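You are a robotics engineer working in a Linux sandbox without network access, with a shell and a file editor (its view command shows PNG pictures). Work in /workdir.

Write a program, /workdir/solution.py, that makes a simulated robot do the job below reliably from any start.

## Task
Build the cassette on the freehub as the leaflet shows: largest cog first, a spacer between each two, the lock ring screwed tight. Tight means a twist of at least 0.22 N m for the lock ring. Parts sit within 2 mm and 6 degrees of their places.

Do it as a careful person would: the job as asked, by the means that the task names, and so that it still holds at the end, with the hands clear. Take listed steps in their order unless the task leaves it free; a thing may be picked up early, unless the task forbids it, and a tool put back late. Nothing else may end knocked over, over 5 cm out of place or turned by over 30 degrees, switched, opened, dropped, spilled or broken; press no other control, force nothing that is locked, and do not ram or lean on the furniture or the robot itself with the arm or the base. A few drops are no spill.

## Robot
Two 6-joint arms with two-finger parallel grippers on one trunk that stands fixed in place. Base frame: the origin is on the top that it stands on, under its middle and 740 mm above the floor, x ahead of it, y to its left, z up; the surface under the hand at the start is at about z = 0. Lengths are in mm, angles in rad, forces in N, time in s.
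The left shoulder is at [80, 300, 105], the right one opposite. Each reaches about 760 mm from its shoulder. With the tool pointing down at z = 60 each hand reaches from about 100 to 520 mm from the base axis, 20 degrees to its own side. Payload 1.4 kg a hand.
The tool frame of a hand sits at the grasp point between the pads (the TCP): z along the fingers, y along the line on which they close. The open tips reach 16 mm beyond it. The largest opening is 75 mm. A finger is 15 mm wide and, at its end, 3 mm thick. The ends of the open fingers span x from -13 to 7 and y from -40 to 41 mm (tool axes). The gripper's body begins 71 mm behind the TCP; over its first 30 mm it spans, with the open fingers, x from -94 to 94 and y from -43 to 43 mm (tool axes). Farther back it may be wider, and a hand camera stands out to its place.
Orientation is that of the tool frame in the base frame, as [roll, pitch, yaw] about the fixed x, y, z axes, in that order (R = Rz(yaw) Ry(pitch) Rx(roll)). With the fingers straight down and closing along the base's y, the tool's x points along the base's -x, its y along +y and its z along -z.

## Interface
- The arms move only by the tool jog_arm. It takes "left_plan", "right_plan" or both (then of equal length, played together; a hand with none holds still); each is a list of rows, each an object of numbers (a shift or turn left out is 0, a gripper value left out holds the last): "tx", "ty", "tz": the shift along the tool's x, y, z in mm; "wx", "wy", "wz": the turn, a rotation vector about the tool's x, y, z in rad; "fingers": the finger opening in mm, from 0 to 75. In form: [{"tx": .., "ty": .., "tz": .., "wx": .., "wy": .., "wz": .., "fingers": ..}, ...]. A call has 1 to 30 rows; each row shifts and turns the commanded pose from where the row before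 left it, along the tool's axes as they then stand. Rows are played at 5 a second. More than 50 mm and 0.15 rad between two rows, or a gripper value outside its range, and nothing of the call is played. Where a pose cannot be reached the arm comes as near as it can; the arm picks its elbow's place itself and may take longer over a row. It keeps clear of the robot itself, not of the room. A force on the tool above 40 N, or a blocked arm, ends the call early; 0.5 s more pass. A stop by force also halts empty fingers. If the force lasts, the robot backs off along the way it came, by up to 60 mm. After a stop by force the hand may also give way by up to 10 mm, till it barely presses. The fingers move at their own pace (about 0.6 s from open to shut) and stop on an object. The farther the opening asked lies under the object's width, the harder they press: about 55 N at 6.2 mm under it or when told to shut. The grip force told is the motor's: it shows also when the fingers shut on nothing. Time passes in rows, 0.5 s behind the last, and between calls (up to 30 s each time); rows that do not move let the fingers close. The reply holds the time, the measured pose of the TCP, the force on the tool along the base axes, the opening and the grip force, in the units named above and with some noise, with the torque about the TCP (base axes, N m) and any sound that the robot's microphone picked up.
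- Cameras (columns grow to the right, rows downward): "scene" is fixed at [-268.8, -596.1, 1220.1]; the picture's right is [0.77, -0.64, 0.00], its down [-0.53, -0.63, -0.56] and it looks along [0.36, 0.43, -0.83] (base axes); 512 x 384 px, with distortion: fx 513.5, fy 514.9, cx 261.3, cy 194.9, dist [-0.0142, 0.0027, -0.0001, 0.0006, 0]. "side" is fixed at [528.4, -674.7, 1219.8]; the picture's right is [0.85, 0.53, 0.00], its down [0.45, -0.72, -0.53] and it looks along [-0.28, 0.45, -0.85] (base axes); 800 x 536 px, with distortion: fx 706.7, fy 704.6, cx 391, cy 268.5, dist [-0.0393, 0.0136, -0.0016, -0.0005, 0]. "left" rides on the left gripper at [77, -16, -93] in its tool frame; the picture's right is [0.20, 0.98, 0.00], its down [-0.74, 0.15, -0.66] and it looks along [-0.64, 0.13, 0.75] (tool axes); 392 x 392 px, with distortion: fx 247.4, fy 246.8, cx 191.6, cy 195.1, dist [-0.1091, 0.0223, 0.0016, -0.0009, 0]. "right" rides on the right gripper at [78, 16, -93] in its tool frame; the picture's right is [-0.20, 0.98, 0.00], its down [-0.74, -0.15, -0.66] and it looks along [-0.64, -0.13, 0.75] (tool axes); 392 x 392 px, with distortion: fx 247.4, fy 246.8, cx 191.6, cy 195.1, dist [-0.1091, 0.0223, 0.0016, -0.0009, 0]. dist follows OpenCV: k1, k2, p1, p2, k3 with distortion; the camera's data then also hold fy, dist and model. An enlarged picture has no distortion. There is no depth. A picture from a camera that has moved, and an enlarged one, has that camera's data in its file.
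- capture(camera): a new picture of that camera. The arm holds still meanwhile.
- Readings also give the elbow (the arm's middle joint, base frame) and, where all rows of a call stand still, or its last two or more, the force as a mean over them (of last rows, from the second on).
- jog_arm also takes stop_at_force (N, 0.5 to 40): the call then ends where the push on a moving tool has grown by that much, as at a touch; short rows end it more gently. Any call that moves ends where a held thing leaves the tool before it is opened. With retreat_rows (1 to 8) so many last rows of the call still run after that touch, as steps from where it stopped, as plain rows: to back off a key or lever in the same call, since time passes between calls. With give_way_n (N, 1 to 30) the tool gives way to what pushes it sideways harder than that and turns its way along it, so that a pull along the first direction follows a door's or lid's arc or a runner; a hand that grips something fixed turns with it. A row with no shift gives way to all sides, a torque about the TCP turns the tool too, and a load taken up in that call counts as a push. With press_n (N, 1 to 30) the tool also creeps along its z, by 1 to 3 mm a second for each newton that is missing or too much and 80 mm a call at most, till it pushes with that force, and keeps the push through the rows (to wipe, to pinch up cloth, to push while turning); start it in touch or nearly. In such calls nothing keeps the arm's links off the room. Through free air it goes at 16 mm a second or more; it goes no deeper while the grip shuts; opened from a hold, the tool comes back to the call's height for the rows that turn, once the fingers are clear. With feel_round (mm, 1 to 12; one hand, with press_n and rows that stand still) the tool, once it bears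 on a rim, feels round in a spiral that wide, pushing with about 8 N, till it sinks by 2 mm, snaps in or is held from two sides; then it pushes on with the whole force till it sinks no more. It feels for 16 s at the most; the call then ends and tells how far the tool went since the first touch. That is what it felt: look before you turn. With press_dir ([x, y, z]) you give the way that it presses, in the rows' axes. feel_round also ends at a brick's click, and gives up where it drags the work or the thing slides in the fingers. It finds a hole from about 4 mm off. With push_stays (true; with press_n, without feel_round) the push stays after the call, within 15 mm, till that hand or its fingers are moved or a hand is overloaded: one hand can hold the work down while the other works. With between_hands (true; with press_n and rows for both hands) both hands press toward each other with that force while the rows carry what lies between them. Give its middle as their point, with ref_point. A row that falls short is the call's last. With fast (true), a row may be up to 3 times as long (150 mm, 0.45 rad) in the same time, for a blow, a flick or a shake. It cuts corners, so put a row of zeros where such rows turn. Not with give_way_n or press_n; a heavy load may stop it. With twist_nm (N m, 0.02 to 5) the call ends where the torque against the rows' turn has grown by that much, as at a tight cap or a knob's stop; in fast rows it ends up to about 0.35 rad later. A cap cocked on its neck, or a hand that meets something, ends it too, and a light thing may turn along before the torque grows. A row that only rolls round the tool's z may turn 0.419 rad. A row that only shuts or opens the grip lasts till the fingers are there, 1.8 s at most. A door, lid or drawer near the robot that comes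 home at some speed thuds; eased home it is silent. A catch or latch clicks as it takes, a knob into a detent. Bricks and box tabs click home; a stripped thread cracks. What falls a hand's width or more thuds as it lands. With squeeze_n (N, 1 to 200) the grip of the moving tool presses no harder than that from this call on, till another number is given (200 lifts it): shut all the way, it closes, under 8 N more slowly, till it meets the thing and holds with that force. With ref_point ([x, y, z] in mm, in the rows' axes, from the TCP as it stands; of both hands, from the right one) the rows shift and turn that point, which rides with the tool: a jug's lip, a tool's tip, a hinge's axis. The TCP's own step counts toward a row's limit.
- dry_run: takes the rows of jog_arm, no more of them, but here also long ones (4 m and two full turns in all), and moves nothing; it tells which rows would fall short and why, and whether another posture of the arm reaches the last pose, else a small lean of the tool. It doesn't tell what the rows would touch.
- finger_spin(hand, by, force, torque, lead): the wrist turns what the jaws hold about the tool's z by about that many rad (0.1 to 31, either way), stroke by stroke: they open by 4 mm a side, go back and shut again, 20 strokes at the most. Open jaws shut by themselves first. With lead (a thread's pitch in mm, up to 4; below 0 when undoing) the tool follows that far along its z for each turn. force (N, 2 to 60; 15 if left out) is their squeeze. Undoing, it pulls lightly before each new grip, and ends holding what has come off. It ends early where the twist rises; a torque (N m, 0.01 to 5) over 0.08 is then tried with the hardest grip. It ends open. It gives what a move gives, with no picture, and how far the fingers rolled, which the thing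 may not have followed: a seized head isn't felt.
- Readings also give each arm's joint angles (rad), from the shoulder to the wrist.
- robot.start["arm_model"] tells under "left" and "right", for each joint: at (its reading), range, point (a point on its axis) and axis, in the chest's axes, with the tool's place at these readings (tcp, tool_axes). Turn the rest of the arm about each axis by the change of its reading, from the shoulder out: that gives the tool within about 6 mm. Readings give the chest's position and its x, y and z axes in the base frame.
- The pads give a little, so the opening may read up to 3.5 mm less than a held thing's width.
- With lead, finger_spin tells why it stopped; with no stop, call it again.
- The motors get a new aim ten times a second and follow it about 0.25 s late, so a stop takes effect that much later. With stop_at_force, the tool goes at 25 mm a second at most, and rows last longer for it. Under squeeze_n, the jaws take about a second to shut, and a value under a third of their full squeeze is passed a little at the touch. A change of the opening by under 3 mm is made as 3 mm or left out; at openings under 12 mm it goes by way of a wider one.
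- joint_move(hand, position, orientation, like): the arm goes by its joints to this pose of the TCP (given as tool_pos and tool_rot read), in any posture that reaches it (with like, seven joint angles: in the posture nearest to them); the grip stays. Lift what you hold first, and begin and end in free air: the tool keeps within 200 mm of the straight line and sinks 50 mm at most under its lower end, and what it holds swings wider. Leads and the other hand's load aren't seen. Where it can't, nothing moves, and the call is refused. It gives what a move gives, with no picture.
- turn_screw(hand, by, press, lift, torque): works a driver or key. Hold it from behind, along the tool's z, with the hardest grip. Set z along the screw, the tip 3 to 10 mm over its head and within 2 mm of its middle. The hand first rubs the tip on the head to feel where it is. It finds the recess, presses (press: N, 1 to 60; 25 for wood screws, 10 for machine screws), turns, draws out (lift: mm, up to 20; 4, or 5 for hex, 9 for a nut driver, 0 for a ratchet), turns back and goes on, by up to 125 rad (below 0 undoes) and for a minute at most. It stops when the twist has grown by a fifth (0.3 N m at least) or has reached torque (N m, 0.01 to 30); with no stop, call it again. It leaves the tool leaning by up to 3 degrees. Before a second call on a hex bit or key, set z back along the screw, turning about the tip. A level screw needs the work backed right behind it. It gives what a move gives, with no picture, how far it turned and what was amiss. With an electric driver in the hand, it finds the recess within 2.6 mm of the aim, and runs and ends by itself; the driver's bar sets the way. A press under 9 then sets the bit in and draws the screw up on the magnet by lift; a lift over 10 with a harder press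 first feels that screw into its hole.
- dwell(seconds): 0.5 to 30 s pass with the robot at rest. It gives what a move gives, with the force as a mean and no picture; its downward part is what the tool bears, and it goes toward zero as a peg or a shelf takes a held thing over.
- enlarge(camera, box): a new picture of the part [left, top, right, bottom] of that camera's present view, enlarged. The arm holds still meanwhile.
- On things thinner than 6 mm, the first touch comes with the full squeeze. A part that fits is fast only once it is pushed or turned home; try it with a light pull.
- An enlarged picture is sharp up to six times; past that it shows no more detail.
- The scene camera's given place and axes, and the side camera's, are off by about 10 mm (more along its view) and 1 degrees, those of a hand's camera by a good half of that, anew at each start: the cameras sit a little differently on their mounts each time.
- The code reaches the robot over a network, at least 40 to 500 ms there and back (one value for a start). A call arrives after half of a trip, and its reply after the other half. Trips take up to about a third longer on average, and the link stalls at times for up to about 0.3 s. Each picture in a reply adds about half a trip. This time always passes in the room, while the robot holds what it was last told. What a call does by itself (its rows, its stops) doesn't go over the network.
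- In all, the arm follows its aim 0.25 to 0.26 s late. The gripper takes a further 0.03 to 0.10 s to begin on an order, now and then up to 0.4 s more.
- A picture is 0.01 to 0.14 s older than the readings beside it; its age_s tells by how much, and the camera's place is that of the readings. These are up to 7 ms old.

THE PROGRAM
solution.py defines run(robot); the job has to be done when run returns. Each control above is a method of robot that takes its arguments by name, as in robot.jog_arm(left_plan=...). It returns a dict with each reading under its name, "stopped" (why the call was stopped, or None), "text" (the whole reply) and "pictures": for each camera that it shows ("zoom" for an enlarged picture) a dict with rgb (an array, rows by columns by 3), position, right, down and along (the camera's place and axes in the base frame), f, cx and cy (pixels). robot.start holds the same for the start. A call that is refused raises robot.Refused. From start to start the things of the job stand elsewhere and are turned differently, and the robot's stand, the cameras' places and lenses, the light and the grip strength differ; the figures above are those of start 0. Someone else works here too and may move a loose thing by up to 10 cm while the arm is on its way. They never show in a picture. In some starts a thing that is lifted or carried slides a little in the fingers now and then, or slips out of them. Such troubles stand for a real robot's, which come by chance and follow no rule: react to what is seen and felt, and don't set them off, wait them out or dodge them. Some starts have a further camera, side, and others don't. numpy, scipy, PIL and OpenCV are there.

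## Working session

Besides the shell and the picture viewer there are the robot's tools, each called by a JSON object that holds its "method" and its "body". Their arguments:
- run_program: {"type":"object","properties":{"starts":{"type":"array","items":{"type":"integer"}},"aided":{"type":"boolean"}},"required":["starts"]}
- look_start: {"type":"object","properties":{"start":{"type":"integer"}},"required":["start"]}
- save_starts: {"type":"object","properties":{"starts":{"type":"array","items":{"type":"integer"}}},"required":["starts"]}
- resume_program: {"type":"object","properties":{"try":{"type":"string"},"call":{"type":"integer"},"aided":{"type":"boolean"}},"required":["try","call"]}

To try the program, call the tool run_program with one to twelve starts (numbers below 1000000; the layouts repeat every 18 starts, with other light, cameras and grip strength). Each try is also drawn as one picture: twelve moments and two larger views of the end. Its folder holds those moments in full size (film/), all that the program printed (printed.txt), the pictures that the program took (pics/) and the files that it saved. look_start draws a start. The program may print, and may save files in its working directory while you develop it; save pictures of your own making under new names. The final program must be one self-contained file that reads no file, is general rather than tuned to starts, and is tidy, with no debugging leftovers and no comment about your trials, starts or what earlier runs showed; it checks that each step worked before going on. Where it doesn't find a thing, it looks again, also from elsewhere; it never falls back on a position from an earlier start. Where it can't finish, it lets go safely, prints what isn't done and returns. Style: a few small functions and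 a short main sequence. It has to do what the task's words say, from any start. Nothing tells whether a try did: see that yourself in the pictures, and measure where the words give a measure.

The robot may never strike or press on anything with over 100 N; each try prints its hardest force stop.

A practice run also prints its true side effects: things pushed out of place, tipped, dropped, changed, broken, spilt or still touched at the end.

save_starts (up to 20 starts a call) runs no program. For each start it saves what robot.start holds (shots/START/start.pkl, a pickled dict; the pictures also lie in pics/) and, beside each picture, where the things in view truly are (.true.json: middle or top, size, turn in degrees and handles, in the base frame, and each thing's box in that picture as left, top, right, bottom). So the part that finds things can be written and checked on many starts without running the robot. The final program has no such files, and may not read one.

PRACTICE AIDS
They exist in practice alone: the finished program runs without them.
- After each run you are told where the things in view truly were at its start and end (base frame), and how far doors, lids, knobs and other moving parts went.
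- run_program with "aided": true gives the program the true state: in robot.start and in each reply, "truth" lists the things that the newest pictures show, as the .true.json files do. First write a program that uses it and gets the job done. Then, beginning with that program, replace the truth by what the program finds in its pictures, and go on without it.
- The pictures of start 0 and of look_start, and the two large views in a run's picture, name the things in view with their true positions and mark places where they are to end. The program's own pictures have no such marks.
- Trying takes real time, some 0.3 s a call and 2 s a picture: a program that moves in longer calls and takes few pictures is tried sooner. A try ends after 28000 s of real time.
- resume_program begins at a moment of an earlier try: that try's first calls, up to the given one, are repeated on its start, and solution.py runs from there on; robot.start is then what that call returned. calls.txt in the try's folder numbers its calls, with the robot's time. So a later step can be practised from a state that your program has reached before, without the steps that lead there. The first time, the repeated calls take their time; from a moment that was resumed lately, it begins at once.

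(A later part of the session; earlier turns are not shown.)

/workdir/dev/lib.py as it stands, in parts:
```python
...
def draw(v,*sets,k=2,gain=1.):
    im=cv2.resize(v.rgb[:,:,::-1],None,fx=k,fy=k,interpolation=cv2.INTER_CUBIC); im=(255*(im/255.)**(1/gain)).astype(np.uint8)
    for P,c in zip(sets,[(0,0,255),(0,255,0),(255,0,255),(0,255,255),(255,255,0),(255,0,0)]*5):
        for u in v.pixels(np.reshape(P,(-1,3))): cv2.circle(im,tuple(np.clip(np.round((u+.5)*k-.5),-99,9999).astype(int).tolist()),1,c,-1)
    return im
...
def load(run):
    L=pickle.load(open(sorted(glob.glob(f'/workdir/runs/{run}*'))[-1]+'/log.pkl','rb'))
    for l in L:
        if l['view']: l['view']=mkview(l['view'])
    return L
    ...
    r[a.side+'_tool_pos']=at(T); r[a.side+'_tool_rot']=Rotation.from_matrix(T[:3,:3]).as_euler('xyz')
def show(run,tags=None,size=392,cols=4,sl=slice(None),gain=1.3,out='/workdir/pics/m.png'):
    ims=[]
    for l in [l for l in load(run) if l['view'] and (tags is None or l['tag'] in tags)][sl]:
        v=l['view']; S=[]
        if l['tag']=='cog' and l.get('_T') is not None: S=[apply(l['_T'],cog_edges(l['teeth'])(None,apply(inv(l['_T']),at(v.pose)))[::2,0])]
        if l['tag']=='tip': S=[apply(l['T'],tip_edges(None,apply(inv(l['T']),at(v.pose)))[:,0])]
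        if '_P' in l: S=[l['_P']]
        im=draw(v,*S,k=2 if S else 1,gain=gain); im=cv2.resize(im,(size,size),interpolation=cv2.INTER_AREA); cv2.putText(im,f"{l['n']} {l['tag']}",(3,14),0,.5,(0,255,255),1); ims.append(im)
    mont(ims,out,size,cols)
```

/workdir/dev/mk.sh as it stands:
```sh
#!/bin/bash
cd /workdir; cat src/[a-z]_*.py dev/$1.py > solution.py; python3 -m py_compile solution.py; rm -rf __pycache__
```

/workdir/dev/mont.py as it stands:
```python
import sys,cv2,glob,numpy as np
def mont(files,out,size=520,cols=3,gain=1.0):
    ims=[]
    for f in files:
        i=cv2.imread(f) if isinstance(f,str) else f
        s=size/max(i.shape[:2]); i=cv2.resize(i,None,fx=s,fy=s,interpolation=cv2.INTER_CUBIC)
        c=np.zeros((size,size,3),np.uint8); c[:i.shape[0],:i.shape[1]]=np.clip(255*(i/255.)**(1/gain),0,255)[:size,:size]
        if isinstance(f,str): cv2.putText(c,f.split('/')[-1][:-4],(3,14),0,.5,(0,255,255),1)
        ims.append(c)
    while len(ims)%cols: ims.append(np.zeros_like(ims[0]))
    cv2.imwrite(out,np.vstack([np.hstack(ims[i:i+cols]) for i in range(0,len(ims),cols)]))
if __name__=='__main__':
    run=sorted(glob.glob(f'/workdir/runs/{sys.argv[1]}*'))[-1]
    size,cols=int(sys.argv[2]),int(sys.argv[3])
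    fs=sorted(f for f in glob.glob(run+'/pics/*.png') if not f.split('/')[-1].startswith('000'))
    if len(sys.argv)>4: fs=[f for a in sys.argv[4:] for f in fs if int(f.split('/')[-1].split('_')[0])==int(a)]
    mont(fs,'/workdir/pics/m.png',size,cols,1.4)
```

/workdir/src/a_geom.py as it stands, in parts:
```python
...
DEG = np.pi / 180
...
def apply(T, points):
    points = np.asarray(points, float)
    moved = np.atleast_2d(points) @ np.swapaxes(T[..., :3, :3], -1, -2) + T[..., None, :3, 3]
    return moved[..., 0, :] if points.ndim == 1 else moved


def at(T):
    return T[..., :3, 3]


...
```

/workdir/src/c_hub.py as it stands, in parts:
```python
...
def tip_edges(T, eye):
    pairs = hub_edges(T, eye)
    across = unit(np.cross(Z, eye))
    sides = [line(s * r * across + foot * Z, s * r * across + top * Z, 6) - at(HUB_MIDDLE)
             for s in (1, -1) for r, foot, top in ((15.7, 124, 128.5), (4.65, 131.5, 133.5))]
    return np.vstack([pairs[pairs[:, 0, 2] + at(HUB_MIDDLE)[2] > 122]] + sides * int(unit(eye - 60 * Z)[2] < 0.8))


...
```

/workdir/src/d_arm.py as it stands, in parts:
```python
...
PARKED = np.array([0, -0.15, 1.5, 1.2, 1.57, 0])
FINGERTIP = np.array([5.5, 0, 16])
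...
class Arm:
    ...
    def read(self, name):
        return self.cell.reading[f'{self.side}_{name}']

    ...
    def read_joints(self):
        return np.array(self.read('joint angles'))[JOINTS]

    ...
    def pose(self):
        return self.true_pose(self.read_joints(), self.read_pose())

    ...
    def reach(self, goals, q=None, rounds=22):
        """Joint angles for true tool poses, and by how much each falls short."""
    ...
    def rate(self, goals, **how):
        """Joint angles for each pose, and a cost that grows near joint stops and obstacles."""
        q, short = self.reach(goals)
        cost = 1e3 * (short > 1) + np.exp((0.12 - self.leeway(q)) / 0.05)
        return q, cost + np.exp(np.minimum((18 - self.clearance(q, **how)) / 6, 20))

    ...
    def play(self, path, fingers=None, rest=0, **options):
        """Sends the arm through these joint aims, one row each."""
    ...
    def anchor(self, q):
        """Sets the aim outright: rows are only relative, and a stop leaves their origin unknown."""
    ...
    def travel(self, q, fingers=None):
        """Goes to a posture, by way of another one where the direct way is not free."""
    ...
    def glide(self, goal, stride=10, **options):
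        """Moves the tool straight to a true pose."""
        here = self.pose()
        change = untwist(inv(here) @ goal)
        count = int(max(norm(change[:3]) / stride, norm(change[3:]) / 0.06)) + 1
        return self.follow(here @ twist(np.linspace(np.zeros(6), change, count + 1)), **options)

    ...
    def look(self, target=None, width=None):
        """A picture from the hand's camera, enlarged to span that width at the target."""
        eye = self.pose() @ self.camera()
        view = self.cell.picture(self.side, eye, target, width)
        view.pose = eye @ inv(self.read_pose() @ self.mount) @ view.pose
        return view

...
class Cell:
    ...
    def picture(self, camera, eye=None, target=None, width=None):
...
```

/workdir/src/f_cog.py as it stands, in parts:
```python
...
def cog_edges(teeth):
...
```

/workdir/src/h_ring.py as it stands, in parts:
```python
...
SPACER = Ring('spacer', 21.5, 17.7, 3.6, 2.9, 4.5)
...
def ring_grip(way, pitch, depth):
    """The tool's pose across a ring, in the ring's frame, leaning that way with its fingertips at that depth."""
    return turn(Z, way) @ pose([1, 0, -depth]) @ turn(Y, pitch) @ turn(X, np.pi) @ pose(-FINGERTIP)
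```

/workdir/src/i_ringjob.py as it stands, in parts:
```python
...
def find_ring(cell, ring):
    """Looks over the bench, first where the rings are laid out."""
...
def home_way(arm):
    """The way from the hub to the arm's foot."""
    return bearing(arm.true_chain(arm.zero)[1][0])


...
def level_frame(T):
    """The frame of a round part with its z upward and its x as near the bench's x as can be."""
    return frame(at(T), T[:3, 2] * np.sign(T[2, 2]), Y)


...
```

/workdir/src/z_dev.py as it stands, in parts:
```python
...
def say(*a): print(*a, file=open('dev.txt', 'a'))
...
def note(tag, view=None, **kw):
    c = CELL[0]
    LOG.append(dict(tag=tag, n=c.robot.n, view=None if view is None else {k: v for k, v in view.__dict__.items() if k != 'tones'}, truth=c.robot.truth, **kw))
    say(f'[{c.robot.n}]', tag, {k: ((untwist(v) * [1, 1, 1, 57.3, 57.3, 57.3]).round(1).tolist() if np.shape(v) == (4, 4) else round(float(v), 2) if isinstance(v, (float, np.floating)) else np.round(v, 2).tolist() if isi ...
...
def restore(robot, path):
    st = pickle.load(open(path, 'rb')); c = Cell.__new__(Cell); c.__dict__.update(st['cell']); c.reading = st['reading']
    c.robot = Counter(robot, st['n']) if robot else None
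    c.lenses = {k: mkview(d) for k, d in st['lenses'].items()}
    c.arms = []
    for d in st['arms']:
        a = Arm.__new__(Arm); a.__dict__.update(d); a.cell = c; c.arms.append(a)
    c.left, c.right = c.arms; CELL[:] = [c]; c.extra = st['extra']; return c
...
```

{"method": "run_program", "body": {"starts": [0,1,2,4,13,14], "aided": true}}

```text
start 0: the program ran to its end; ended at 583 s after 287 calls; force stops 0; side effects: cs ribs1 is still touched; picture: runs/021_start0/film.png
truly, at the start (base frame, mm): twenty-eight tooth cog middle [290.0, 241.0, 64.0], turned 90.0 degrees; cog spacer middle [226.0, -251.0, 17.0], turned -93.0 degrees; twenty-four tooth cog middle [290.0, 143.0, 57.0], turned 90.0 degrees; cog spacer middle [214.0, -327.0, 17.0], turned -90.0 degrees; twenty-one tooth cog middle [290.0, 343.0, 50.0], turned 90.0 degrees; cog spacer middle [220.0, -400.0, 17.0], turned -90.0 degrees; eighteen tooth cog middle [289.0, 95.0, 44.0], turned 0.0 degrees; cog spacer middle [308.0, -262.0, 14.0], turned -87.0 degrees; sixteen tooth cog middle [289.0, 195.0, 40.0], turned 0.0 degrees; cog spacer middle [309.0, -338.0, 14.0], turned -90.0 degrees; fourteen tooth cog middle [288.0, 295.0, 36.0], turned 0.0 degrees; lock ring middle [310.0, -400.0, 20.0], turned -90.0 degrees; leaflet middle [508.0, -45.0, 133.0], turned -92.0 degrees; small enamel tin middle [580.0, 530.0, 36.0], turned -110.0 degrees; enamel mug middle [580.0, -630.0, 40.0], turned -76.0 degrees
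truly, at the end (base frame, mm): twenty-eight tooth cog middle [239.0, -50.0, 93.0], turned -170.0 degrees; cog spacer middle [226.0, -251.0, 17.0], turned -93.0 degrees; twenty-four tooth cog middle [239.0, -50.0, 99.0], turned -169.0 degrees; cog spacer middle [214.0, -327.0, 17.0], turned -90.0 degrees; twenty-one tooth cog middle [240.0, -49.0, 104.0], turned -170.0 degrees; cog spacer middle [220.0, -400.0, 17.0], turned -90.0 degrees; eighteen tooth cog middle [289.0, 93.0, 44.0], turned 62.0 degrees; cog spacer middle [240.0, -50.0, 96.0], turned -119.0 degrees; sixteen tooth cog middle [289.0, 195.0, 40.0], turned 0.0 degrees; cog spacer middle [240.0, -50.0, 101.0], turned -122.0 degrees; fourteen tooth cog middle [288.0, 295.0, 36.0], turned 0.0 degrees; lock ring middle [310.0, -400.0, 20.0], turned -90.0 degrees; small enamel tin middle [580.0, 530.0, 36.0], turned -110.0 degrees; leaflet middle [508.0, -45.0, 133.0], turned -92.0 degrees
", line 1130, in run
    try: experiment(robot)
         ~~~~~~~~~~^^^^^^^
  File "solution.py", line 1138, in experiment
    if n>14: add_spacer(c); R.travel(PARKED); checkpoint(f'spacer{n}')
             ~~~~~~~~~~^^^
  File "solution.py", line 1047, in add_spacer
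    held = take_ring(cell, SPACER, find_ring(cell, SPACER))
  File "solution.py", line 1010, in take_ring
    raise Trouble(f'the hand did not get hold of the {ring.name}')
<run_path>.Trouble: the hand did not get hold of the spacer

start 1: the program ran to its end; ended at 496 s after 211 calls; force stops 0; side effects: none; picture: runs/021_start1/film.png
truly, at the start (base frame, mm): twenty-eight tooth cog middle [340.0, 343.0, 65.0], turned 90.0 degrees; cog spacer middle [268.0, -160.0, 14.0], turned -89.0 degrees; twenty-four tooth cog middle [340.0, 243.0, 57.0], turned 90.0 degrees; cog spacer middle [265.0, -234.0, 14.0], turned -94.0 degrees; twenty-one tooth cog middle [340.0, 443.0, 50.0], turned 90.0 degrees; cog spacer middle [270.0, -300.0, 17.0], turned -90.0 degrees; eighteen tooth cog middle [339.0, 195.0, 44.0], turned 0.0 degrees; cog spacer middle [362.0, -150.0, 17.0], turned -87.0 degrees; sixteen tooth cog middle [339.0, 295.0, 40.0], turned 0.0 degrees; cog spacer middle [360.0, -225.0, 17.0], turned -90.0 degrees; fourteen tooth cog middle [338.0, 395.0, 36.0], turned 0.0 degrees; lock ring middle [360.0, -300.0, 20.0], turned -90.0 degrees; leaflet middle [559.0, 13.0, 133.0], turned -96.0 degrees; enamel mug middle [630.0, -530.0, 40.0], turned -76.0 degrees; small enamel tin middle [630.0, 630.0, 36.0], turned -110.0 degrees
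truly, at the end (base frame, mm): twenty-eight tooth cog middle [290.0, 50.0, 93.0], turned -171.0 degrees; cog spacer middle [268.0, -160.0, 14.0], turned -89.0 degrees; twenty-four tooth cog middle [290.0, 50.0, 115.0], turned -170.0 degrees; cog spacer middle [265.0, -234.0, 14.0], turned -94.0 degrees; twenty-one tooth cog middle [340.0, 443.0, 50.0], turned 90.0 degrees; cog spacer middle [290.0, 50.0, 96.0], turned -124.0 degrees; eighteen tooth cog middle [339.0, 197.0, 44.0], turned -58.0 degrees; cog spacer middle [362.0, -150.0, 17.0], turned -87.0 degrees; sixteen tooth cog middle [339.0, 295.0, 40.0], turned 0.0 degrees; cog spacer middle [311.0, -201.0, 7.0], turned 24.0 degrees; fourteen tooth cog middle [338.0, 395.0, 36.0], turned 0.0 degrees; lock ring middle [360.0, -300.0, 20.0], turned -90.0 degrees; leaflet middle [559.0, 13.0, 133.0], turned -96.0 degrees; enamel mug middle [630.0, -530.0, 40.0], turned -76.0 degrees
[211] STOP jog_arm stopped in row 7 (right hand): the held thing left the tool; the commanded pose is now the measured one
, SPACER, held)
                      ~~~~~~~~~~^^^^^^^^^^^^^^^^^^^^
  File "solution.py", line 1029, in bring_ring
    arm.travel(arm.rate(pose(polar(-22, way, 160)) @ turn(polar(1, way + np.pi / 2), 0.15) @ tool(0 * Z))[0])
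    ~~~~~~~~~~^^^^^^^^^^^^^^^^^^^^^^^^^^^^^^^^^^^^^^^^^^^^^^^^^^^^^^^^^^^^^^^^^^^^^^^^^^^^^^^^^^^^^^^^^^^^^^^
  File "solution.py", line 470, in travel
    raise Trouble(f'the {self.side} arm was stopped on its way')
<run_path>.Trouble: the right arm was stopped on its way

start 2: the program ran to its end; ended at 979 s after 544 calls; force stops 0; side effects: none; picture: runs/021_start2/film.png
truly, at the start (base frame, mm): twenty-eight tooth cog middle [340.0, 393.0, 65.0], turned 90.0 degrees; cog spacer middle [270.0, -100.0, 17.0], turned -90.0 degrees; twenty-four tooth cog middle [340.0, 293.0, 57.0], turned 90.0 degrees; cog spacer middle [270.0, -175.0, 17.0], turned -90.0 degrees; twenty-one tooth cog middle [340.0, 493.0, 50.0], turned 90.0 degrees; cog spacer middle [268.0, -238.0, 14.0], turned -95.0 degrees; eighteen tooth cog middle [339.0, 245.0, 44.0], turned 0.0 degrees; cog spacer middle [358.0, -108.0, 17.0], turned -92.0 degrees; sixteen tooth cog middle [339.0, 345.0, 40.0], turned 0.0 degrees; cog spacer middle [359.0, -175.0, 17.0], turned -88.0 degrees; fourteen tooth cog middle [338.0, 445.0, 36.0], turned 0.0 degrees; lock ring middle [360.0, -250.0, 20.0], turned -90.0 degrees; leaflet middle [551.0, 83.0, 133.0], turned -101.0 degrees; enamel mug middle [630.0, -480.0, 40.0], turned -76.0 degrees
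truly, at the end (base frame, mm): twenty-eight tooth cog middle [290.0, 100.0, 93.0], turned -170.0 degrees; cog spacer middle [290.0, 100.0, 96.0], turned -119.0 degrees; twenty-four tooth cog middle [290.0, 100.0, 99.0], turned -170.0 degrees; cog spacer middle [290.0, 100.0, 101.0], turned -118.0 degrees; twenty-one tooth cog middle [290.0, 100.0, 104.0], turned -170.0 degrees; cog spacer middle [268.0, -238.0, 14.0], turned -95.0 degrees; eighteen tooth cog middle [290.0, 99.0, 110.0], turned -171.0 degrees; cog spacer middle [290.0, 100.0, 112.0], turned -113.0 degrees; sixteen tooth cog middle [290.0, 99.0, 115.0], turned -169.0 degrees; cog spacer middle [290.0, 100.0, 107.0], turned -118.0 degrees; fourteen tooth cog middle [338.0, 445.0, 36.0], turned 0.0 degrees; lock ring middle [360.0, -250.0, 20.0], turned -90.0 degrees; leaflet middle [551.0, 83.0, 133.0], turned -101.0 degrees
", line 1130, in run
    try: experiment(robot)
         ~~~~~~~~~~^^^^^^^
  File "solution.py", line 1138, in experiment
    if n>14: add_spacer(c); R.travel(PARKED); checkpoint(f'spacer{n}')
             ~~~~~~~~~~^^^
  File "solution.py", line 1047, in add_spacer
    held = take_ring(cell, SPACER, find_ring(cell, SPACER))
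  File "solution.py", line 1010, in take_ring
    raise Trouble(f'the hand did not get hold of the {ring.name}')
<run_path>.Trouble: the hand did not get hold of the spacer

start 4: the program ran to its end; ended at 936 s after 421 calls; force stops 0; side effects: cs spacer1 is still touched; cs ribs1 is still touched; picture: runs/021_start4/film.png
truly, at the start (base frame, mm): twenty-eight tooth cog middle [340.0, 293.0, 65.0], turned 90.0 degrees; cog spacer middle [269.0, -213.0, 14.0], turned -81.0 degrees; twenty-four tooth cog middle [340.0, 193.0, 57.0], turned 90.0 degrees; cog spacer middle [270.0, -275.0, 17.0], turned -90.0 degrees; twenty-one tooth cog middle [340.0, 393.0, 50.0], turned 90.0 degrees; cog spacer middle [268.0, -339.0, 14.0], turned -88.0 degrees; eighteen tooth cog middle [339.0, 145.0, 44.0], turned 0.0 degrees; cog spacer middle [360.0, -200.0, 17.0], turned -104.0 degrees; sixteen tooth cog middle [339.0, 245.0, 40.0], turned 0.0 degrees; cog spacer middle [360.0, -275.0, 17.0], turned -90.0 degrees; fourteen tooth cog middle [338.0, 345.0, 36.0], turned 0.0 degrees; lock ring middle [364.0, -349.0, 20.0], turned -89.0 degrees; leaflet middle [535.0, -74.0, 133.0], turned -91.0 degrees; enamel mug middle [630.0, -580.0, 40.0], turned -76.0 degrees; small enamel tin middle [630.0, 580.0, 36.0], turned -110.0 degrees
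truly, at the end (base frame, mm): twenty-eight tooth cog middle [290.0, 0.0, 93.0], turned -170.0 degrees; cog spacer middle [262.0, -213.0, 14.0], turned -81.0 degrees; twenty-four tooth cog middle [290.0, 0.0, 99.0], turned -169.0 degrees; cog spacer middle [289.0, 0.0, 107.0], turned -127.0 degrees; twenty-one tooth cog middle [289.0, -1.0, 104.0], turned -171.0 degrees; cog spacer middle [268.0, -339.0, 14.0], turned -88.0 degrees; eighteen tooth cog middle [290.0, -1.0, 110.0], turned -169.0 degrees; cog spacer middle [290.0, 1.0, 96.0], turned -131.0 degrees; sixteen tooth cog middle [339.0, 245.0, 40.0], turned 0.0 degrees; cog spacer middle [290.0, 0.0, 101.0], turned 33.0 degrees; fourteen tooth cog middle [338.0, 345.0, 36.0], turned 0.0 degrees; lock ring middle [364.0, -349.0, 20.0], turned -89.0 degrees; leaflet middle [535.0, -74.0, 133.0], turned -91.0 degrees; small enamel tin middle [630.0, 580.0, 36.0], turned -110.0 degrees
", line 1130, in run
    try: experiment(robot)
         ~~~~~~~~~~^^^^^^^
  File "solution.py", line 1138, in experiment
    if n>14: add_spacer(c); R.travel(PARKED); checkpoint(f'spacer{n}')
             ~~~~~~~~~~^^^
  File "solution.py", line 1047, in add_spacer
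    held = take_ring(cell, SPACER, find_ring(cell, SPACER))
  File "solution.py", line 1010, in take_ring
    raise Trouble(f'the hand did not get hold of the {ring.name}')
<run_path>.Trouble: the hand did not get hold of the spacer

start 13: the program ran to its end; ended at 608 s after 329 calls; force stops 0; side effects: cs ribs2 is still touched; picture: runs/021_start13/film.png
truly, at the start (base frame, mm): twenty-eight tooth cog middle [290.0, 343.0, 65.0], turned 90.0 degrees; cog spacer middle [220.0, -150.0, 17.0], turned -90.0 degrees; twenty-four tooth cog middle [290.0, 243.0, 57.0], turned 90.0 degrees; cog spacer middle [220.0, -225.0, 17.0], turned -90.0 degrees; twenty-one tooth cog middle [290.0, 443.0, 50.0], turned 90.0 degrees; cog spacer middle [217.0, -298.0, 17.0], turned -84.0 degrees; eighteen tooth cog middle [289.0, 195.0, 44.0], turned 0.0 degrees; cog spacer middle [304.0, -142.0, 15.0], turned -92.0 degrees; sixteen tooth cog middle [289.0, 295.0, 40.0], turned 0.0 degrees; cog spacer middle [312.0, -215.0, 14.0], turned -84.0 degrees; fourteen tooth cog middle [288.0, 395.0, 36.0], turned 0.0 degrees; lock ring middle [310.0, -300.0, 20.0], turned -90.0 degrees; enamel mug middle [580.0, -530.0, 40.0], turned -76.0 degrees; leaflet middle [541.0, -11.0, 133.0], turned -91.0 degrees; small enamel tin middle [580.0, 630.0, 36.0], turned -110.0 degrees
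truly, at the end (base frame, mm): twenty-eight tooth cog middle [240.0, 50.0, 93.0], turned -168.0 degrees; cog spacer middle [220.0, -150.0, 17.0], turned -90.0 degrees; twenty-four tooth cog middle [239.0, 50.0, 99.0], turned -170.0 degrees; cog spacer middle [240.0, 50.0, 96.0], turned -116.0 degrees; twenty-one tooth cog middle [240.0, 50.0, 115.0], turned -170.0 degrees; cog spacer middle [217.0, -298.0, 17.0], turned -84.0 degrees; eighteen tooth cog middle [289.0, 193.0, 44.0], turned 64.0 degrees; cog spacer middle [304.0, -142.0, 15.0], turned -92.0 degrees; sixteen tooth cog middle [289.0, 295.0, 40.0], turned 0.0 degrees; cog spacer middle [240.0, 50.0, 101.0], turned 66.0 degrees; fourteen tooth cog middle [288.0, 395.0, 36.0], turned 0.0 degrees; lock ring middle [310.0, -300.0, 20.0], turned -90.0 degrees; leaflet middle [541.0, -11.0, 133.0], turned -91.0 degrees
", line 1130, in run
    try: experiment(robot)
         ~~~~~~~~~~^^^^^^^
  File "solution.py", line 1138, in experiment
    if n>14: add_spacer(c); R.travel(PARKED); checkpoint(f'spacer{n}')
             ~~~~~~~~~~^^^
  File "solution.py", line 1047, in add_spacer
    held = take_ring(cell, SPACER, find_ring(cell, SPACER))
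  File "solution.py", line 1010, in take_ring
    raise Trouble(f'the hand did not get hold of the {ring.name}')
<run_path>.Trouble: the hand did not get hold of the spacer

start 14: the program ran to its end; ended at 1398 s after 686 calls; force stops 0; side effects: none; picture: runs/021_start14/film.png
truly, at the start (base frame, mm): twenty-eight tooth cog middle [340.0, 443.0, 65.0], turned 90.0 degrees; cog spacer middle [270.0, -50.0, 17.0], turned -90.0 degrees; twenty-four tooth cog middle [340.0, 343.0, 57.0], turned 90.0 degrees; cog spacer middle [269.0, -136.0, 14.0], turned -82.0 degrees; twenty-one tooth cog middle [340.0, 543.0, 50.0], turned 90.0 degrees; cog spacer middle [270.0, -200.0, 17.0], turned -90.0 degrees; eighteen tooth cog middle [339.0, 295.0, 44.0], turned 0.0 degrees; cog spacer middle [360.0, -50.0, 17.0], turned -90.0 degrees; sixteen tooth cog middle [339.0, 395.0, 40.0], turned 0.0 degrees; cog spacer middle [360.0, -125.0, 17.0], turned -90.0 degrees; fourteen tooth cog middle [338.0, 495.0, 36.0], turned 0.0 degrees; lock ring middle [360.0, -200.0, 20.0], turned -90.0 degrees; enamel mug middle [630.0, -430.0, 40.0], turned -76.0 degrees; leaflet middle [552.0, 28.0, 133.0], turned -90.0 degrees
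truly, at the end (base frame, mm): twenty-eight tooth cog middle [290.0, 150.0, 93.0], turned -172.0 degrees; cog spacer middle [290.0, 150.0, 107.0], turned -121.0 degrees; twenty-four tooth cog middle [289.0, 150.0, 99.0], turned -170.0 degrees; cog spacer middle [290.0, 150.0, 112.0], turned -115.0 degrees; twenty-one tooth cog middle [290.0, 150.0, 104.0], turned -168.0 degrees; cog spacer middle [290.0, 150.0, 118.0], turned -101.0 degrees; eighteen tooth cog middle [290.0, 150.0, 110.0], turned -171.0 degrees; cog spacer middle [290.0, 150.0, 96.0], turned -106.0 degrees; sixteen tooth cog middle [289.0, 150.0, 115.0], turned -171.0 degrees; cog spacer middle [290.0, 150.0, 101.0], turned -116.0 degrees; fourteen tooth cog middle [289.0, 150.0, 121.0], turned -170.0 degrees; lock ring middle [290.0, 150.0, 130.0], turned -98.0 degrees; enamel mug middle [630.0, -430.0, 40.0], turned -76.0 degrees; leaflet middle [552.0, 28.0, 133.0], turned -90.0 degrees
[682] STOP jog_arm stopped in row 6 (right hand): the torque grew by the amount asked; the commanded pose is now the measured one
DONE
```

```bash
cd /workdir; for s in 0 2 4 13; do echo == $s; tail -7 runs/021_start$s/dev.txt | cut -c1-170; done; echo == 1; tail -9 runs/021_start1/dev.txt| cut -c1-170;  echo == 14; tail -14 runs/021_start14/dev.txt| cut -c1-190; cd dev; python3 - <<'E'
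from lib import *
ims=[]
for s in (0,2,4,13):
    for l in [l for l in load(f'021_start{s}/') if l['view']][-4:]:
        v=l['view']; S=[l['_P']] if '_P' in l else []
        im=cv2.resize(draw(v,*S,k=2 if S else 1,gain=1.3),(300,300),interpolation=cv2.INTER_AREA); cv2.putText(im,f"{s} {l['n']} {l['tag']}",(3,14),0,.5,(0,255,255),1); ims.append(im)
mont(ims,'/workdir/pics/m.png',300,4)
E
```

```text
== 0
[274] side {'teeth': 21}
checkpoint cog21 275
[277] ring {'T': [-23.6, -280.6, 16.2, -1.0, -0.1, 0.0], 'score': 0.98, 'share': 0.94}
[277] choice {'way': 90.0, 'pitch': 18.0, 'cost': 0.03}
[280] ring {'T': [-27.0, -283.9, 16.4, 0.0, -1.2, 0.0], 'off': [-3.4, -3.3, 0.1, 1.0, -1.1, 0.0], 'score': 0.97, 'share': 0.96}
[285] down {'miss': 0.65, 'off': [0.3, -0.6, -0.1, -0.1, -0.1, 0.1]}
[287] shut {'w': 45.6}
== 2
checkpoint cog16 508
[510] ring {'T': [-20.6, -338.2, 11.3, 1.6, -11.6, -1.0], 'score': 0.81, 'share': 0.82}
[510] choice {'way': 270.0, 'pitch': 24.0, 'cost': 0.49}
[512] lead {'side': 'right', 'd': [47.68, -28.72, -41.37]}
[525] ring {'T': [-18.8, -340.0, 10.2, 0.7, -9.6, -1.1], 'off': [1.6, -1.9, -1.4, -1.0, 2.0, -0.0], 'score': 0.83, 'share': 0.84}
[542] down {'miss': 117.07, 'off': [-78.7, 60.5, 58.8, 37.7, 8.8, -89.4]}
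[544] shut {'w': 0.0}
== 4
[401] side {'teeth': 18}
checkpoint cog18 402
[404] ring {'T': [-19.9, -213.2, 10.8, -6.1, -15.9, 0.8], 'score': 0.3, 'share': 0.86}
[404] choice {'way': 270.0, 'pitch': 18.0, 'cost': 0.58}
[408] ring {'T': [-20.1, -210.4, 12.0, -3.3, -10.1, 0.9], 'off': [0.2, 2.7, 1.4, 2.8, 5.8, -0.0], 'score': 0.43, 'share': 0.95}
[419] down {'miss': 2.04, 'off': [-0.7, -0.2, -1.8, -0.1, 0.1, 0.1]}
[421] shut {'w': 47.0}
== 13
[309] side {'teeth': 21}
checkpoint cog21 310
[312] ring {'T': [65.6, -193.0, 12.6, -9.4, -10.2, 1.0], 'score': 0.9, 'share': 0.91}
[312] choice {'way': 270.0, 'pitch': 18.0, 'cost': 0.24}
[316] ring {'T': [66.2, -189.0, 13.0, -9.0, -11.2, 1.1], 'off': [0.7, 3.9, 0.8, 0.4, -1.0, 0.0], 'score': 0.66, 'share': 0.83}
[327] down {'miss': 2.29, 'off': [-1.2, -0.9, -1.6, -0.3, 0.2, 0.0]}
[329] shut {'w': 47.3}
== 1
[187] cog {'teeth': 24, 'off': [1.4, -1.3, 1.9, -0.1, 0.1, 0.1], 'share': 0.73}
[187] seen {'loc': [0.3, -0.9, 124.8, -0.5, -7.9, -0.4], 'way': 264.12}
[190] side {'teeth': 24}
checkpoint cog24 191
[193] ring {'T': [71.8, -275.7, 13.8, -0.9, -0.6, 0.1], 'score': 0.96, 'share': 0.98}
[193] choice {'way': 100.0, 'pitch': 18.0, 'cost': 6.04}
[197] ring {'T': [69.1, -277.7, 16.4, -1.1, -0.2, 0.1], 'off': [-2.7, -2.0, 2.5, -0.2, 0.4, 0.0], 'score': 0.96, 'share': 0.98}
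[207] down {'miss': 2.37, 'off': [-1.4, -0.6, -2.1, -0.1, 0.4, -0.1]}
[209] shut {'w': 41.7}
== 14
[609] shut {'w': 43.5}
[612] ring {'T': [7.0, 20.1, 162.7, 8.8, -2.3, -25.5], 'off': [-0.5, -0.3, 0.6, 0.1, -0.2, -0.0], 'score': 0.66, 'share': 0.77}
[613] tip {'T': [1.5, 1.9, 69.8, -0.0, 0.0, -0.0], 'share': 0.67}
[615] ring {'T': [1.1, 3.7, 152.3, 0.2, -0.1, 0.0], 'off': [0.4, 0.4, -0.2, 0.0, -0.1, -0.0], 'score': 0.63, 'share': 0.68}
[624] above {'loc': [0.6, -0.5, 140.7, -0.4, -0.0, -0.1], 'miss': 0.78}
[625] down {'loc': [2.0, -0.0, 130.9, -0.0, -0.3, -0.1], 'F': [0.5, 3.1, 4.8], 'M': [-0.2, -0.02, 0.02], 'w': 43.5}
[626] first {'loc': [3.8, -2.5, 131.1, 0.2, -1.0, -48.5], 'F': [-1.3, -3.4, -0.4], 'M': [-0.51, -0.12, 0.07], 'w': 43.5}
[634] cw {'loc': [-0.1, -1.4, 128.0, -1.0, 0.3, -98.9], 'F': [-1.1, -4.8, -3.0], 'M': [-0.08, -0.03, 0.08], 'w': 43.5, 'k': 0, 'free': True}
[650] cw {'loc': [1.6, -0.9, 127.1, -1.2, 0.6, -99.4], 'F': [-0.4, -0.9, -0.7], 'M': [-0.18, 0.13, 0.1], 'w': 43.5, 'k': 4, 'free': True}
[666] cw {'loc': [1.8, -0.7, 126.6, -1.4, 0.6, -99.7], 'F': [-0.7, -5.1, -2.3], 'M': [0.07, -0.05, 0.07], 'w': 43.5, 'k': 8, 'free': True}
[682] cw {'loc': [1.8, 3.4, 123.3, 1.7, 0.2, -11.8], 'F': [-1.4, -3.0, -2.6], 'M': [-0.04, 0.28, -0.01], 'w': 50.0, 'k': 10, 'free': False}
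checkpoint tight 682
[685] done {}
[686] lead {'side': 'right', 'd': [-7.77, -3.8, -3.43]}Traceback (most recent call last):
  File "<stdin>", line 4, in <module>
  File "/workdir/dev/lib.py", line 16, in load
    L=pickle.load(open(sorted(glob.glob(f'/workdir/runs/{run}*'))[-1]+'/log.pkl','rb'))
                  ~~~~^^^^^^^^^^^^^^^^^^^^^^^^^^^^^^^^^^^^^^^^^^^^^^^^^^^^^^^^^^^^^^^^
NotADirectoryError: [Errno 20] Not a directory: '/workdir/runs/021_start0/solution.py/log.pkl'
```

```bash
cd /workdir/dev; python3 - <<'E'
s=open('lib.py').read()
s=s.replace("L=pickle.load(open(sorted(glob.glob(f'/workdir/runs/{run}*'))[-1]+'/log.pkl','rb'))","d=f'/workdir/runs/{run}'; d=d if os.path.isdir(d) else sorted(glob.glob(d+'*'))[-1]\n    L=pickle.load(open(d+'/log.pkl','rb'))")
i=s.index('def show(')
s=s[:i]+'''def tile(l,size,gain=1.3,label=''):
    v=l['view']; S=[]
    if l['tag']=='cog' and l.get('_T') is not None: S=[apply(l['_T'],cog_edges(l['teeth'])(None,apply(inv(l['_T']),at(v.pose)))[::2,0])]
    if l['tag']=='tip': S=[apply(l['T'],tip_edges(None,apply(inv(l['T']),at(v.pose)))[:,0])]
    if l.get('_P') is not None: S=[l['_P']]
    im=draw(v,*S,k=2 if S else 1,gain=gain); im=cv2.resize(im,(size,size),interpolation=cv2.INTER_AREA); cv2.putText(im,f"{label} {l['n']} {l['tag']}",(3,14),0,.5,(0,255,255),1); return im
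def show(runs,tags=None,size=392,cols=4,sl=slice(None),gain=1.3,out='/workdir/pics/m.png'):
    ims=[]
    for run in [runs] if isinstance(runs,str) else runs:
        ims+=[tile(l,size,gain,run.split('start')[-1]) for l in [l for l in load(run) if l['view'] and (tags is None or l['tag'] in tags)][sl]]
    mont(ims,out,size,cols)
'''
open('lib.py','w').write(s)
E
python3 -c "
from lib import *
show([f'021_start{s}' for s in (0,2,4,13)],None,300,4,slice(-4,None))"
```

```text
(no output)
```

View /workdir/pics/m.png

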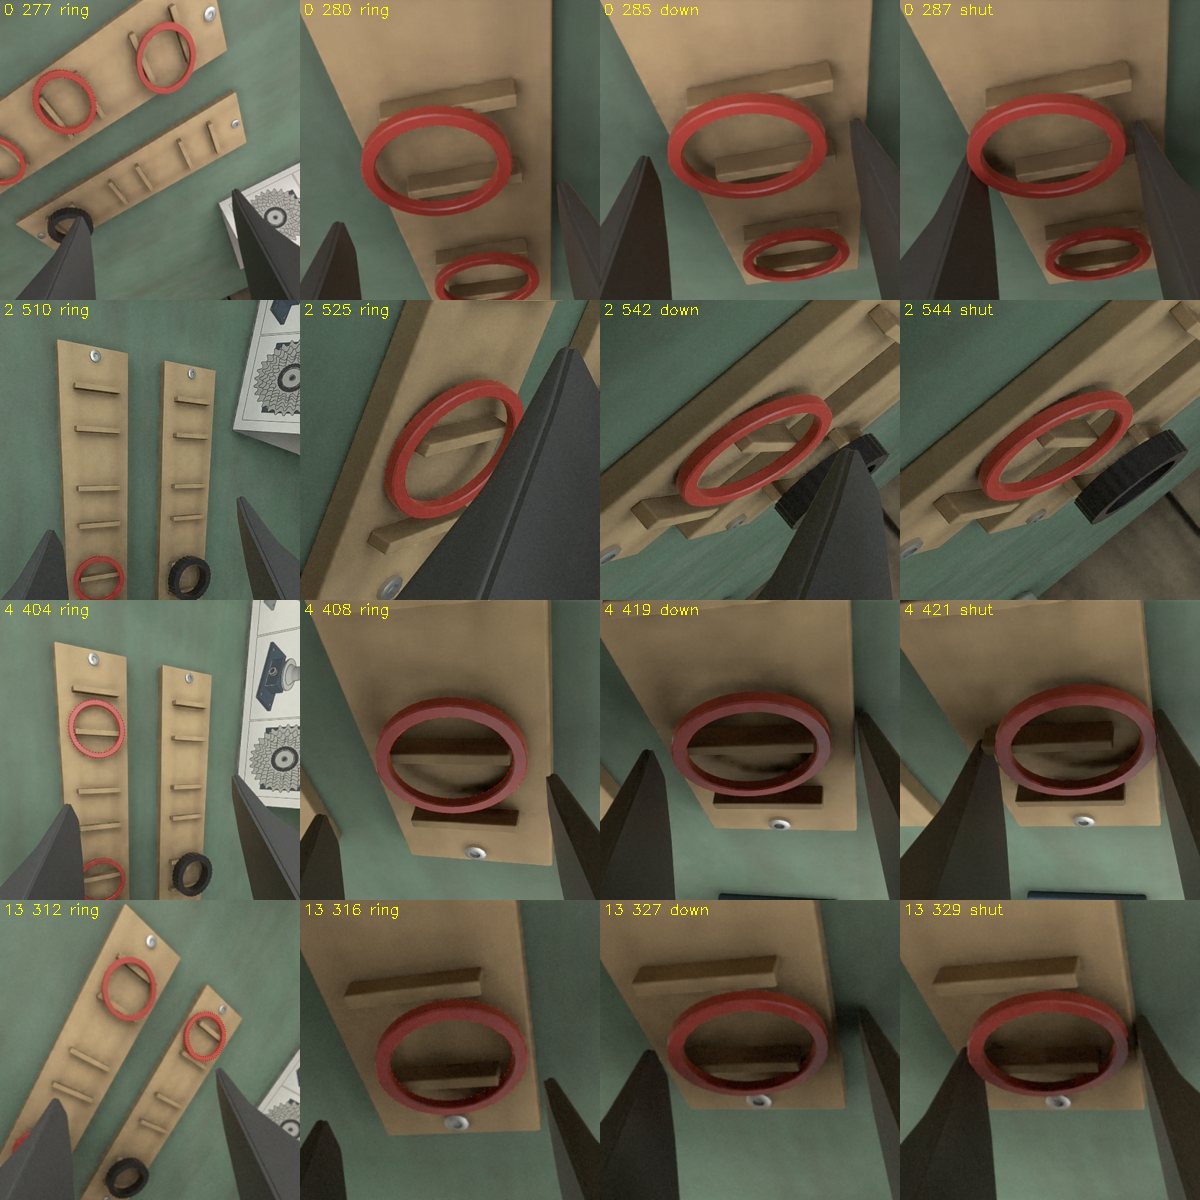

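```bash
cd /workdir/dev; grep -h "lead" ../runs/021_start*/dev.txt | cut -c1-100 | head -30; cat > w2.py <<'E'
from lib import *
c=restore(None,'/workdir/runs/021_start2/cp_cog16.pkl'); R=c.right
l=[l for l in load('021_start2') if l['n']==510 and l['tag']=='ring'][0]
g=level_frame(l['T'])@ring_grip(np.array([90,270])*DEG,24*DEG,4.5)
print(R.rate(pose(30*Z)@g,opening=59,skip=6)); print(R.limits)
for s in (0,1,4,13,14):
    print(s,[ (l['way'],round(l['cost'],1)) for l in load(f'021_start{s}') if l['tag']=='choice' and 'pitch' in l])
show([f'021_start{s}' for s in (1,13)],['side','after'],300,5,slice(-5,None))
E
python3 w2.py; ls ../runs/021_start2/ ../runs/021_start2/film; sed -n 509,516p ../runs/021_start2/calls.txt
```

```text
[66] lead {'side': 'left', 'd': [0.82, -5.73, 8.4]}
[67] lead {'side': 'left', 'd': [0.71, -3.73, 10.44]}
[83] lead {'side': 'right', 'd': [2.41, 0.75, 7.65]}
[78] lead {'side': 'left', 'd': [1.45, -5.65, 9.42]}
[278] lead {'side': 'right', 'd': [0.03, -0.35, -9.92]}
[75] lead {'side': 'left', 'd': [2.26, -5.31, 7.18]}
[90] lead {'side': 'right', 'd': [2.61, 3.42, 13.48]}
[263] lead {'side': 'left', 'd': [-3.94, -1.42, 7.32]}
[520] lead {'side': 'right', 'd': [4.82, 5.6, -3.6]}
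[686] lead {'side': 'right', 'd': [-7.77, -3.8, -3.43]}
[72] lead {'side': 'left', 'd': [2.05, -4.51, 11.5]}
[188] lead {'side': 'right', 'd': [2.86, 1.23, 8.31]}
[276] lead {'side': 'left', 'd': [-0.3, -6.13, 6.01]}
[291] lead {'side': 'right', 'd': [3.9, 2.93, 7.16]}
[512] lead {'side': 'right', 'd': [47.68, -28.72, -41.37]}
[76] lead {'side': 'left', 'd': [0.11, -4.71, 8.99]}
[181] lead {'side': 'left', 'd': [0.01, 3.26, -8.27]}
[244] lead {'side': 'right', 'd': [-7.44, -0.29, 3.28]}
(array([[ 0.47, -0.29,  2.35,  1.06,  1.97,  2.01],
       [ 0.14, -0.46,  2.47,  0.84,  1.12, -1.48]]), array([4.23, 0.  ]))
[[-2.58 -1.54  0.03 -1.54  0.03 -2.06]
 [ 3.02  2.06  3.05  1.54  3.11  2.06]]
0 [(np.float64(270.0), np.float64(0.6)), (np.float64(270.0), np.float64(0.3)), (np.float64(90.0), np.float64(0.0))]
1 [(np.float64(270.0), np.float64(0.0)), (np.float64(100.0), np.float64(6.0))]
4 [(np.float64(260.0), np.float64(6.9)), (np.float64(100.0), np.float64(5.9)), (np.float64(270.0), np.float64(0.0)), (np.float64(270.0), np.float64(0.6))]
13 [(np.float64(270.0), np.float64(0.0)), (np.float64(100.0), np.float64(270.4)), (np.float64(270.0), np.float64(0.2))]
14 [(np.float64(260.0), np.float64(3.7)), (np.float64(270.0), np.float64(3.0)), (np.float64(270.0), np.float64(0.6)), (np.float64(280.0), np.float64(0.7)), (np.float64(270.0), np.float64(0.7)), (np.float64(270.0), np.float64(0.2))]
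../runs/021_start2/:
calls.txt
cp_cog16.pkl
cp_cog18.pkl
cp_cog21.pkl
cp_cog24.pkl
cp_cog28.pkl
cp_ready.pkl
cp_spacer18.pkl
cp_spacer21.pkl
cp_spacer24.pkl
cp_spacer28.pkl
dev.txt
film
film.png
log.pkl
pics
printed.txt
solution.py

../runs/021_start2/film:
00_0s.png
01_27s.png
02_80s.png
03_112s.png
04_173s.png
05_218s.png
06_313s.png
07_388s.png
08_551s.png
09_687s.png
10_899s.png
11_979s.png
509 914.4 s jog_arm
510 914.5 s enlarge
511 919.8 s jog_arm
512 920.6 s jog_arm
513 921.4 s jog_arm
514 926.9 s jog_arm
515 932.3 s jog_arm
516 938.5 s jog_arm
```

View /workdir/pics/m.png

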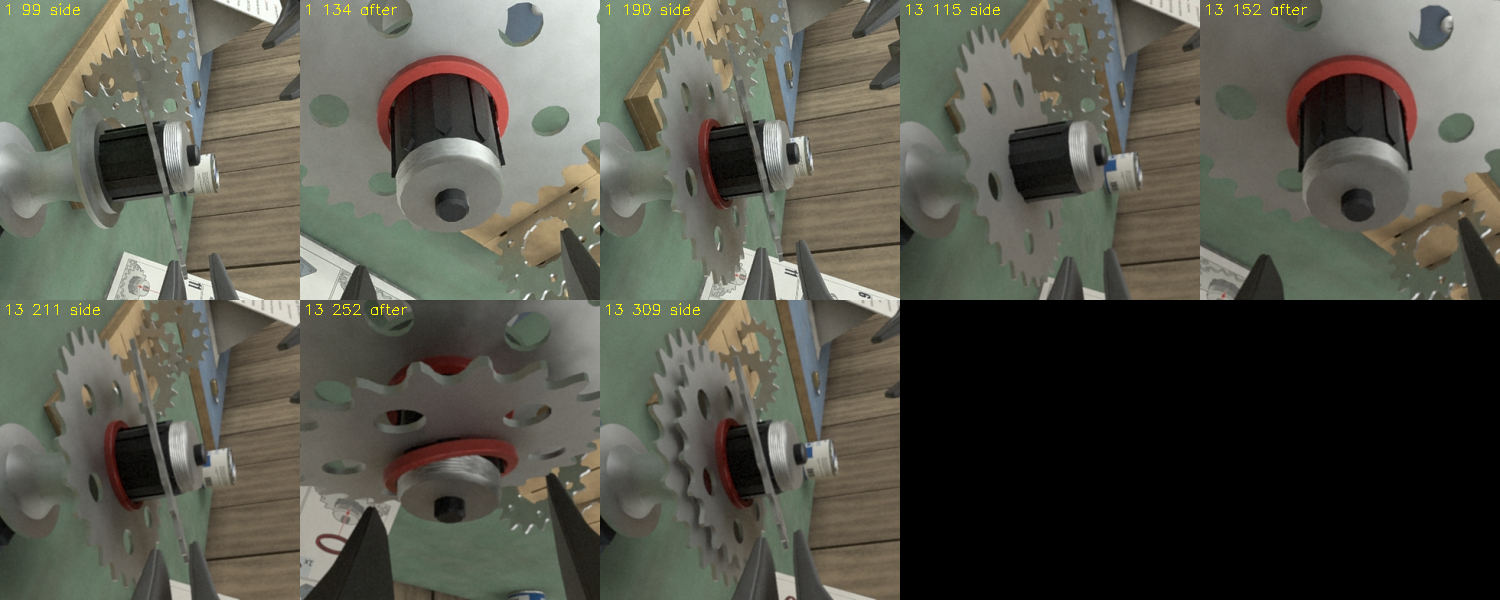

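```bash
cd /workdir; cat > dev/xb.py <<'E'
def experiment(robot):
    c=restore(robot,'/workdir/runs/021_start2/cp_cog16.pkl'); L,R=c.arms
    place=find_ring(c,SPACER)
    g=level_frame(place)@ring_grip(270*DEG,24*DEG,4.5); q=R.rate(pose(30*Z)@g)[0]
    call=c.call
    def spy(control,**k):
        r=call(control,**k); say(control,len(k.get('right_plan',[])),'aim',R.aim,'read',R.read_joints(),r['stopped'],[x for x in r['text'].split('\n') if x.split(':')[0] not in r and not x.startswith(('chest','head'))]); return r
    c.call=spy
    say(q); R.travel(q,fingers=59); R.anchor(q); c.call=call; note('there',R.look()); note('scene',c.picture('scene'))
    R.travel(PARKED); R.anchor(PARKED)
    def settle(arm,goal,kick,gain=1):
        out=[]; q=arm.reach(goal,arm.read_joints())[0]; arm.glide(goal); last=None
        for k in range(7):
            now=arm.read_joints(); e=q-now; out.append(round(norm(apply(goal,FINGERTIP)-apply(arm.pose(),FINGERTIP)),1))
            DATA.append((arm.aim.copy(),now,q))
            stuck=np.ones(6) if last is None else abs(now-last)<0.0015
            arm.play([arm.aim+gain*e+np.clip(kick*e,-.004,.004)*stuck]); last=now
        return out
    DATA=[]; rng=np.random.default_rng(0)
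    for base in (pose([20,-200,70])@ring_grip(270*DEG,24*DEG,2),pose(165*Z)@ring_grip(home_way(R),27*DEG,2)):
        R.travel(R.rate(base)[0])
        for k in range(9):
            kick=(0,1,2.5)[k%3]; say(kick,settle(R,pose(rng.normal(size=3)*5)@base,kick))
    pickle.dump(DATA,open('fr.pkl','wb'))
E
dev/mk.sh xb
```

```text
(no output)
```

{"method": "resume_program", "body": {"try": "021_start2", "call": 508}}

```text
start 2: the program ran to its end; ended at 1058 s after 155 calls; force stops 0; side effects: none; picture: runs/022_start2/film.png
truly, at the start (base frame, mm): twenty-eight tooth cog middle [340.0, 393.0, 65.0], turned 90.0 degrees; cog spacer middle [270.0, -100.0, 17.0], turned -90.0 degrees; twenty-four tooth cog middle [340.0, 293.0, 57.0], turned 90.0 degrees; cog spacer middle [270.0, -175.0, 17.0], turned -90.0 degrees; twenty-one tooth cog middle [340.0, 493.0, 50.0], turned 90.0 degrees; cog spacer middle [268.0, -238.0, 14.0], turned -95.0 degrees; eighteen tooth cog middle [339.0, 245.0, 44.0], turned 0.0 degrees; cog spacer middle [358.0, -108.0, 17.0], turned -92.0 degrees; sixteen tooth cog middle [339.0, 345.0, 40.0], turned 0.0 degrees; cog spacer middle [359.0, -175.0, 17.0], turned -88.0 degrees; fourteen tooth cog middle [338.0, 445.0, 36.0], turned 0.0 degrees; lock ring middle [360.0, -250.0, 20.0], turned -90.0 degrees; leaflet middle [551.0, 83.0, 133.0], turned -101.0 degrees; enamel mug middle [630.0, -480.0, 40.0], turned -76.0 degrees
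truly, at the end (base frame, mm): twenty-eight tooth cog middle [290.0, 100.0, 93.0], turned -170.0 degrees; cog spacer middle [290.0, 100.0, 96.0], turned -119.0 degrees; twenty-four tooth cog middle [290.0, 100.0, 99.0], turned -170.0 degrees; cog spacer middle [290.0, 100.0, 101.0], turned -118.0 degrees; twenty-one tooth cog middle [290.0, 100.0, 104.0], turned -170.0 degrees; cog spacer middle [268.0, -238.0, 14.0], turned -95.0 degrees; eighteen tooth cog middle [290.0, 99.0, 110.0], turned -171.0 degrees; cog spacer middle [290.0, 100.0, 112.0], turned -113.0 degrees; sixteen tooth cog middle [290.0, 99.0, 115.0], turned -169.0 degrees; cog spacer middle [290.0, 100.0, 107.0], turned -118.0 degrees; fourteen tooth cog middle [338.0, 445.0, 36.0], turned 0.0 degrees; lock ring middle [360.0, -250.0, 20.0], turned -90.0 degrees; leaflet middle [551.0, 83.0, 133.0], turned -101.0 degrees
```

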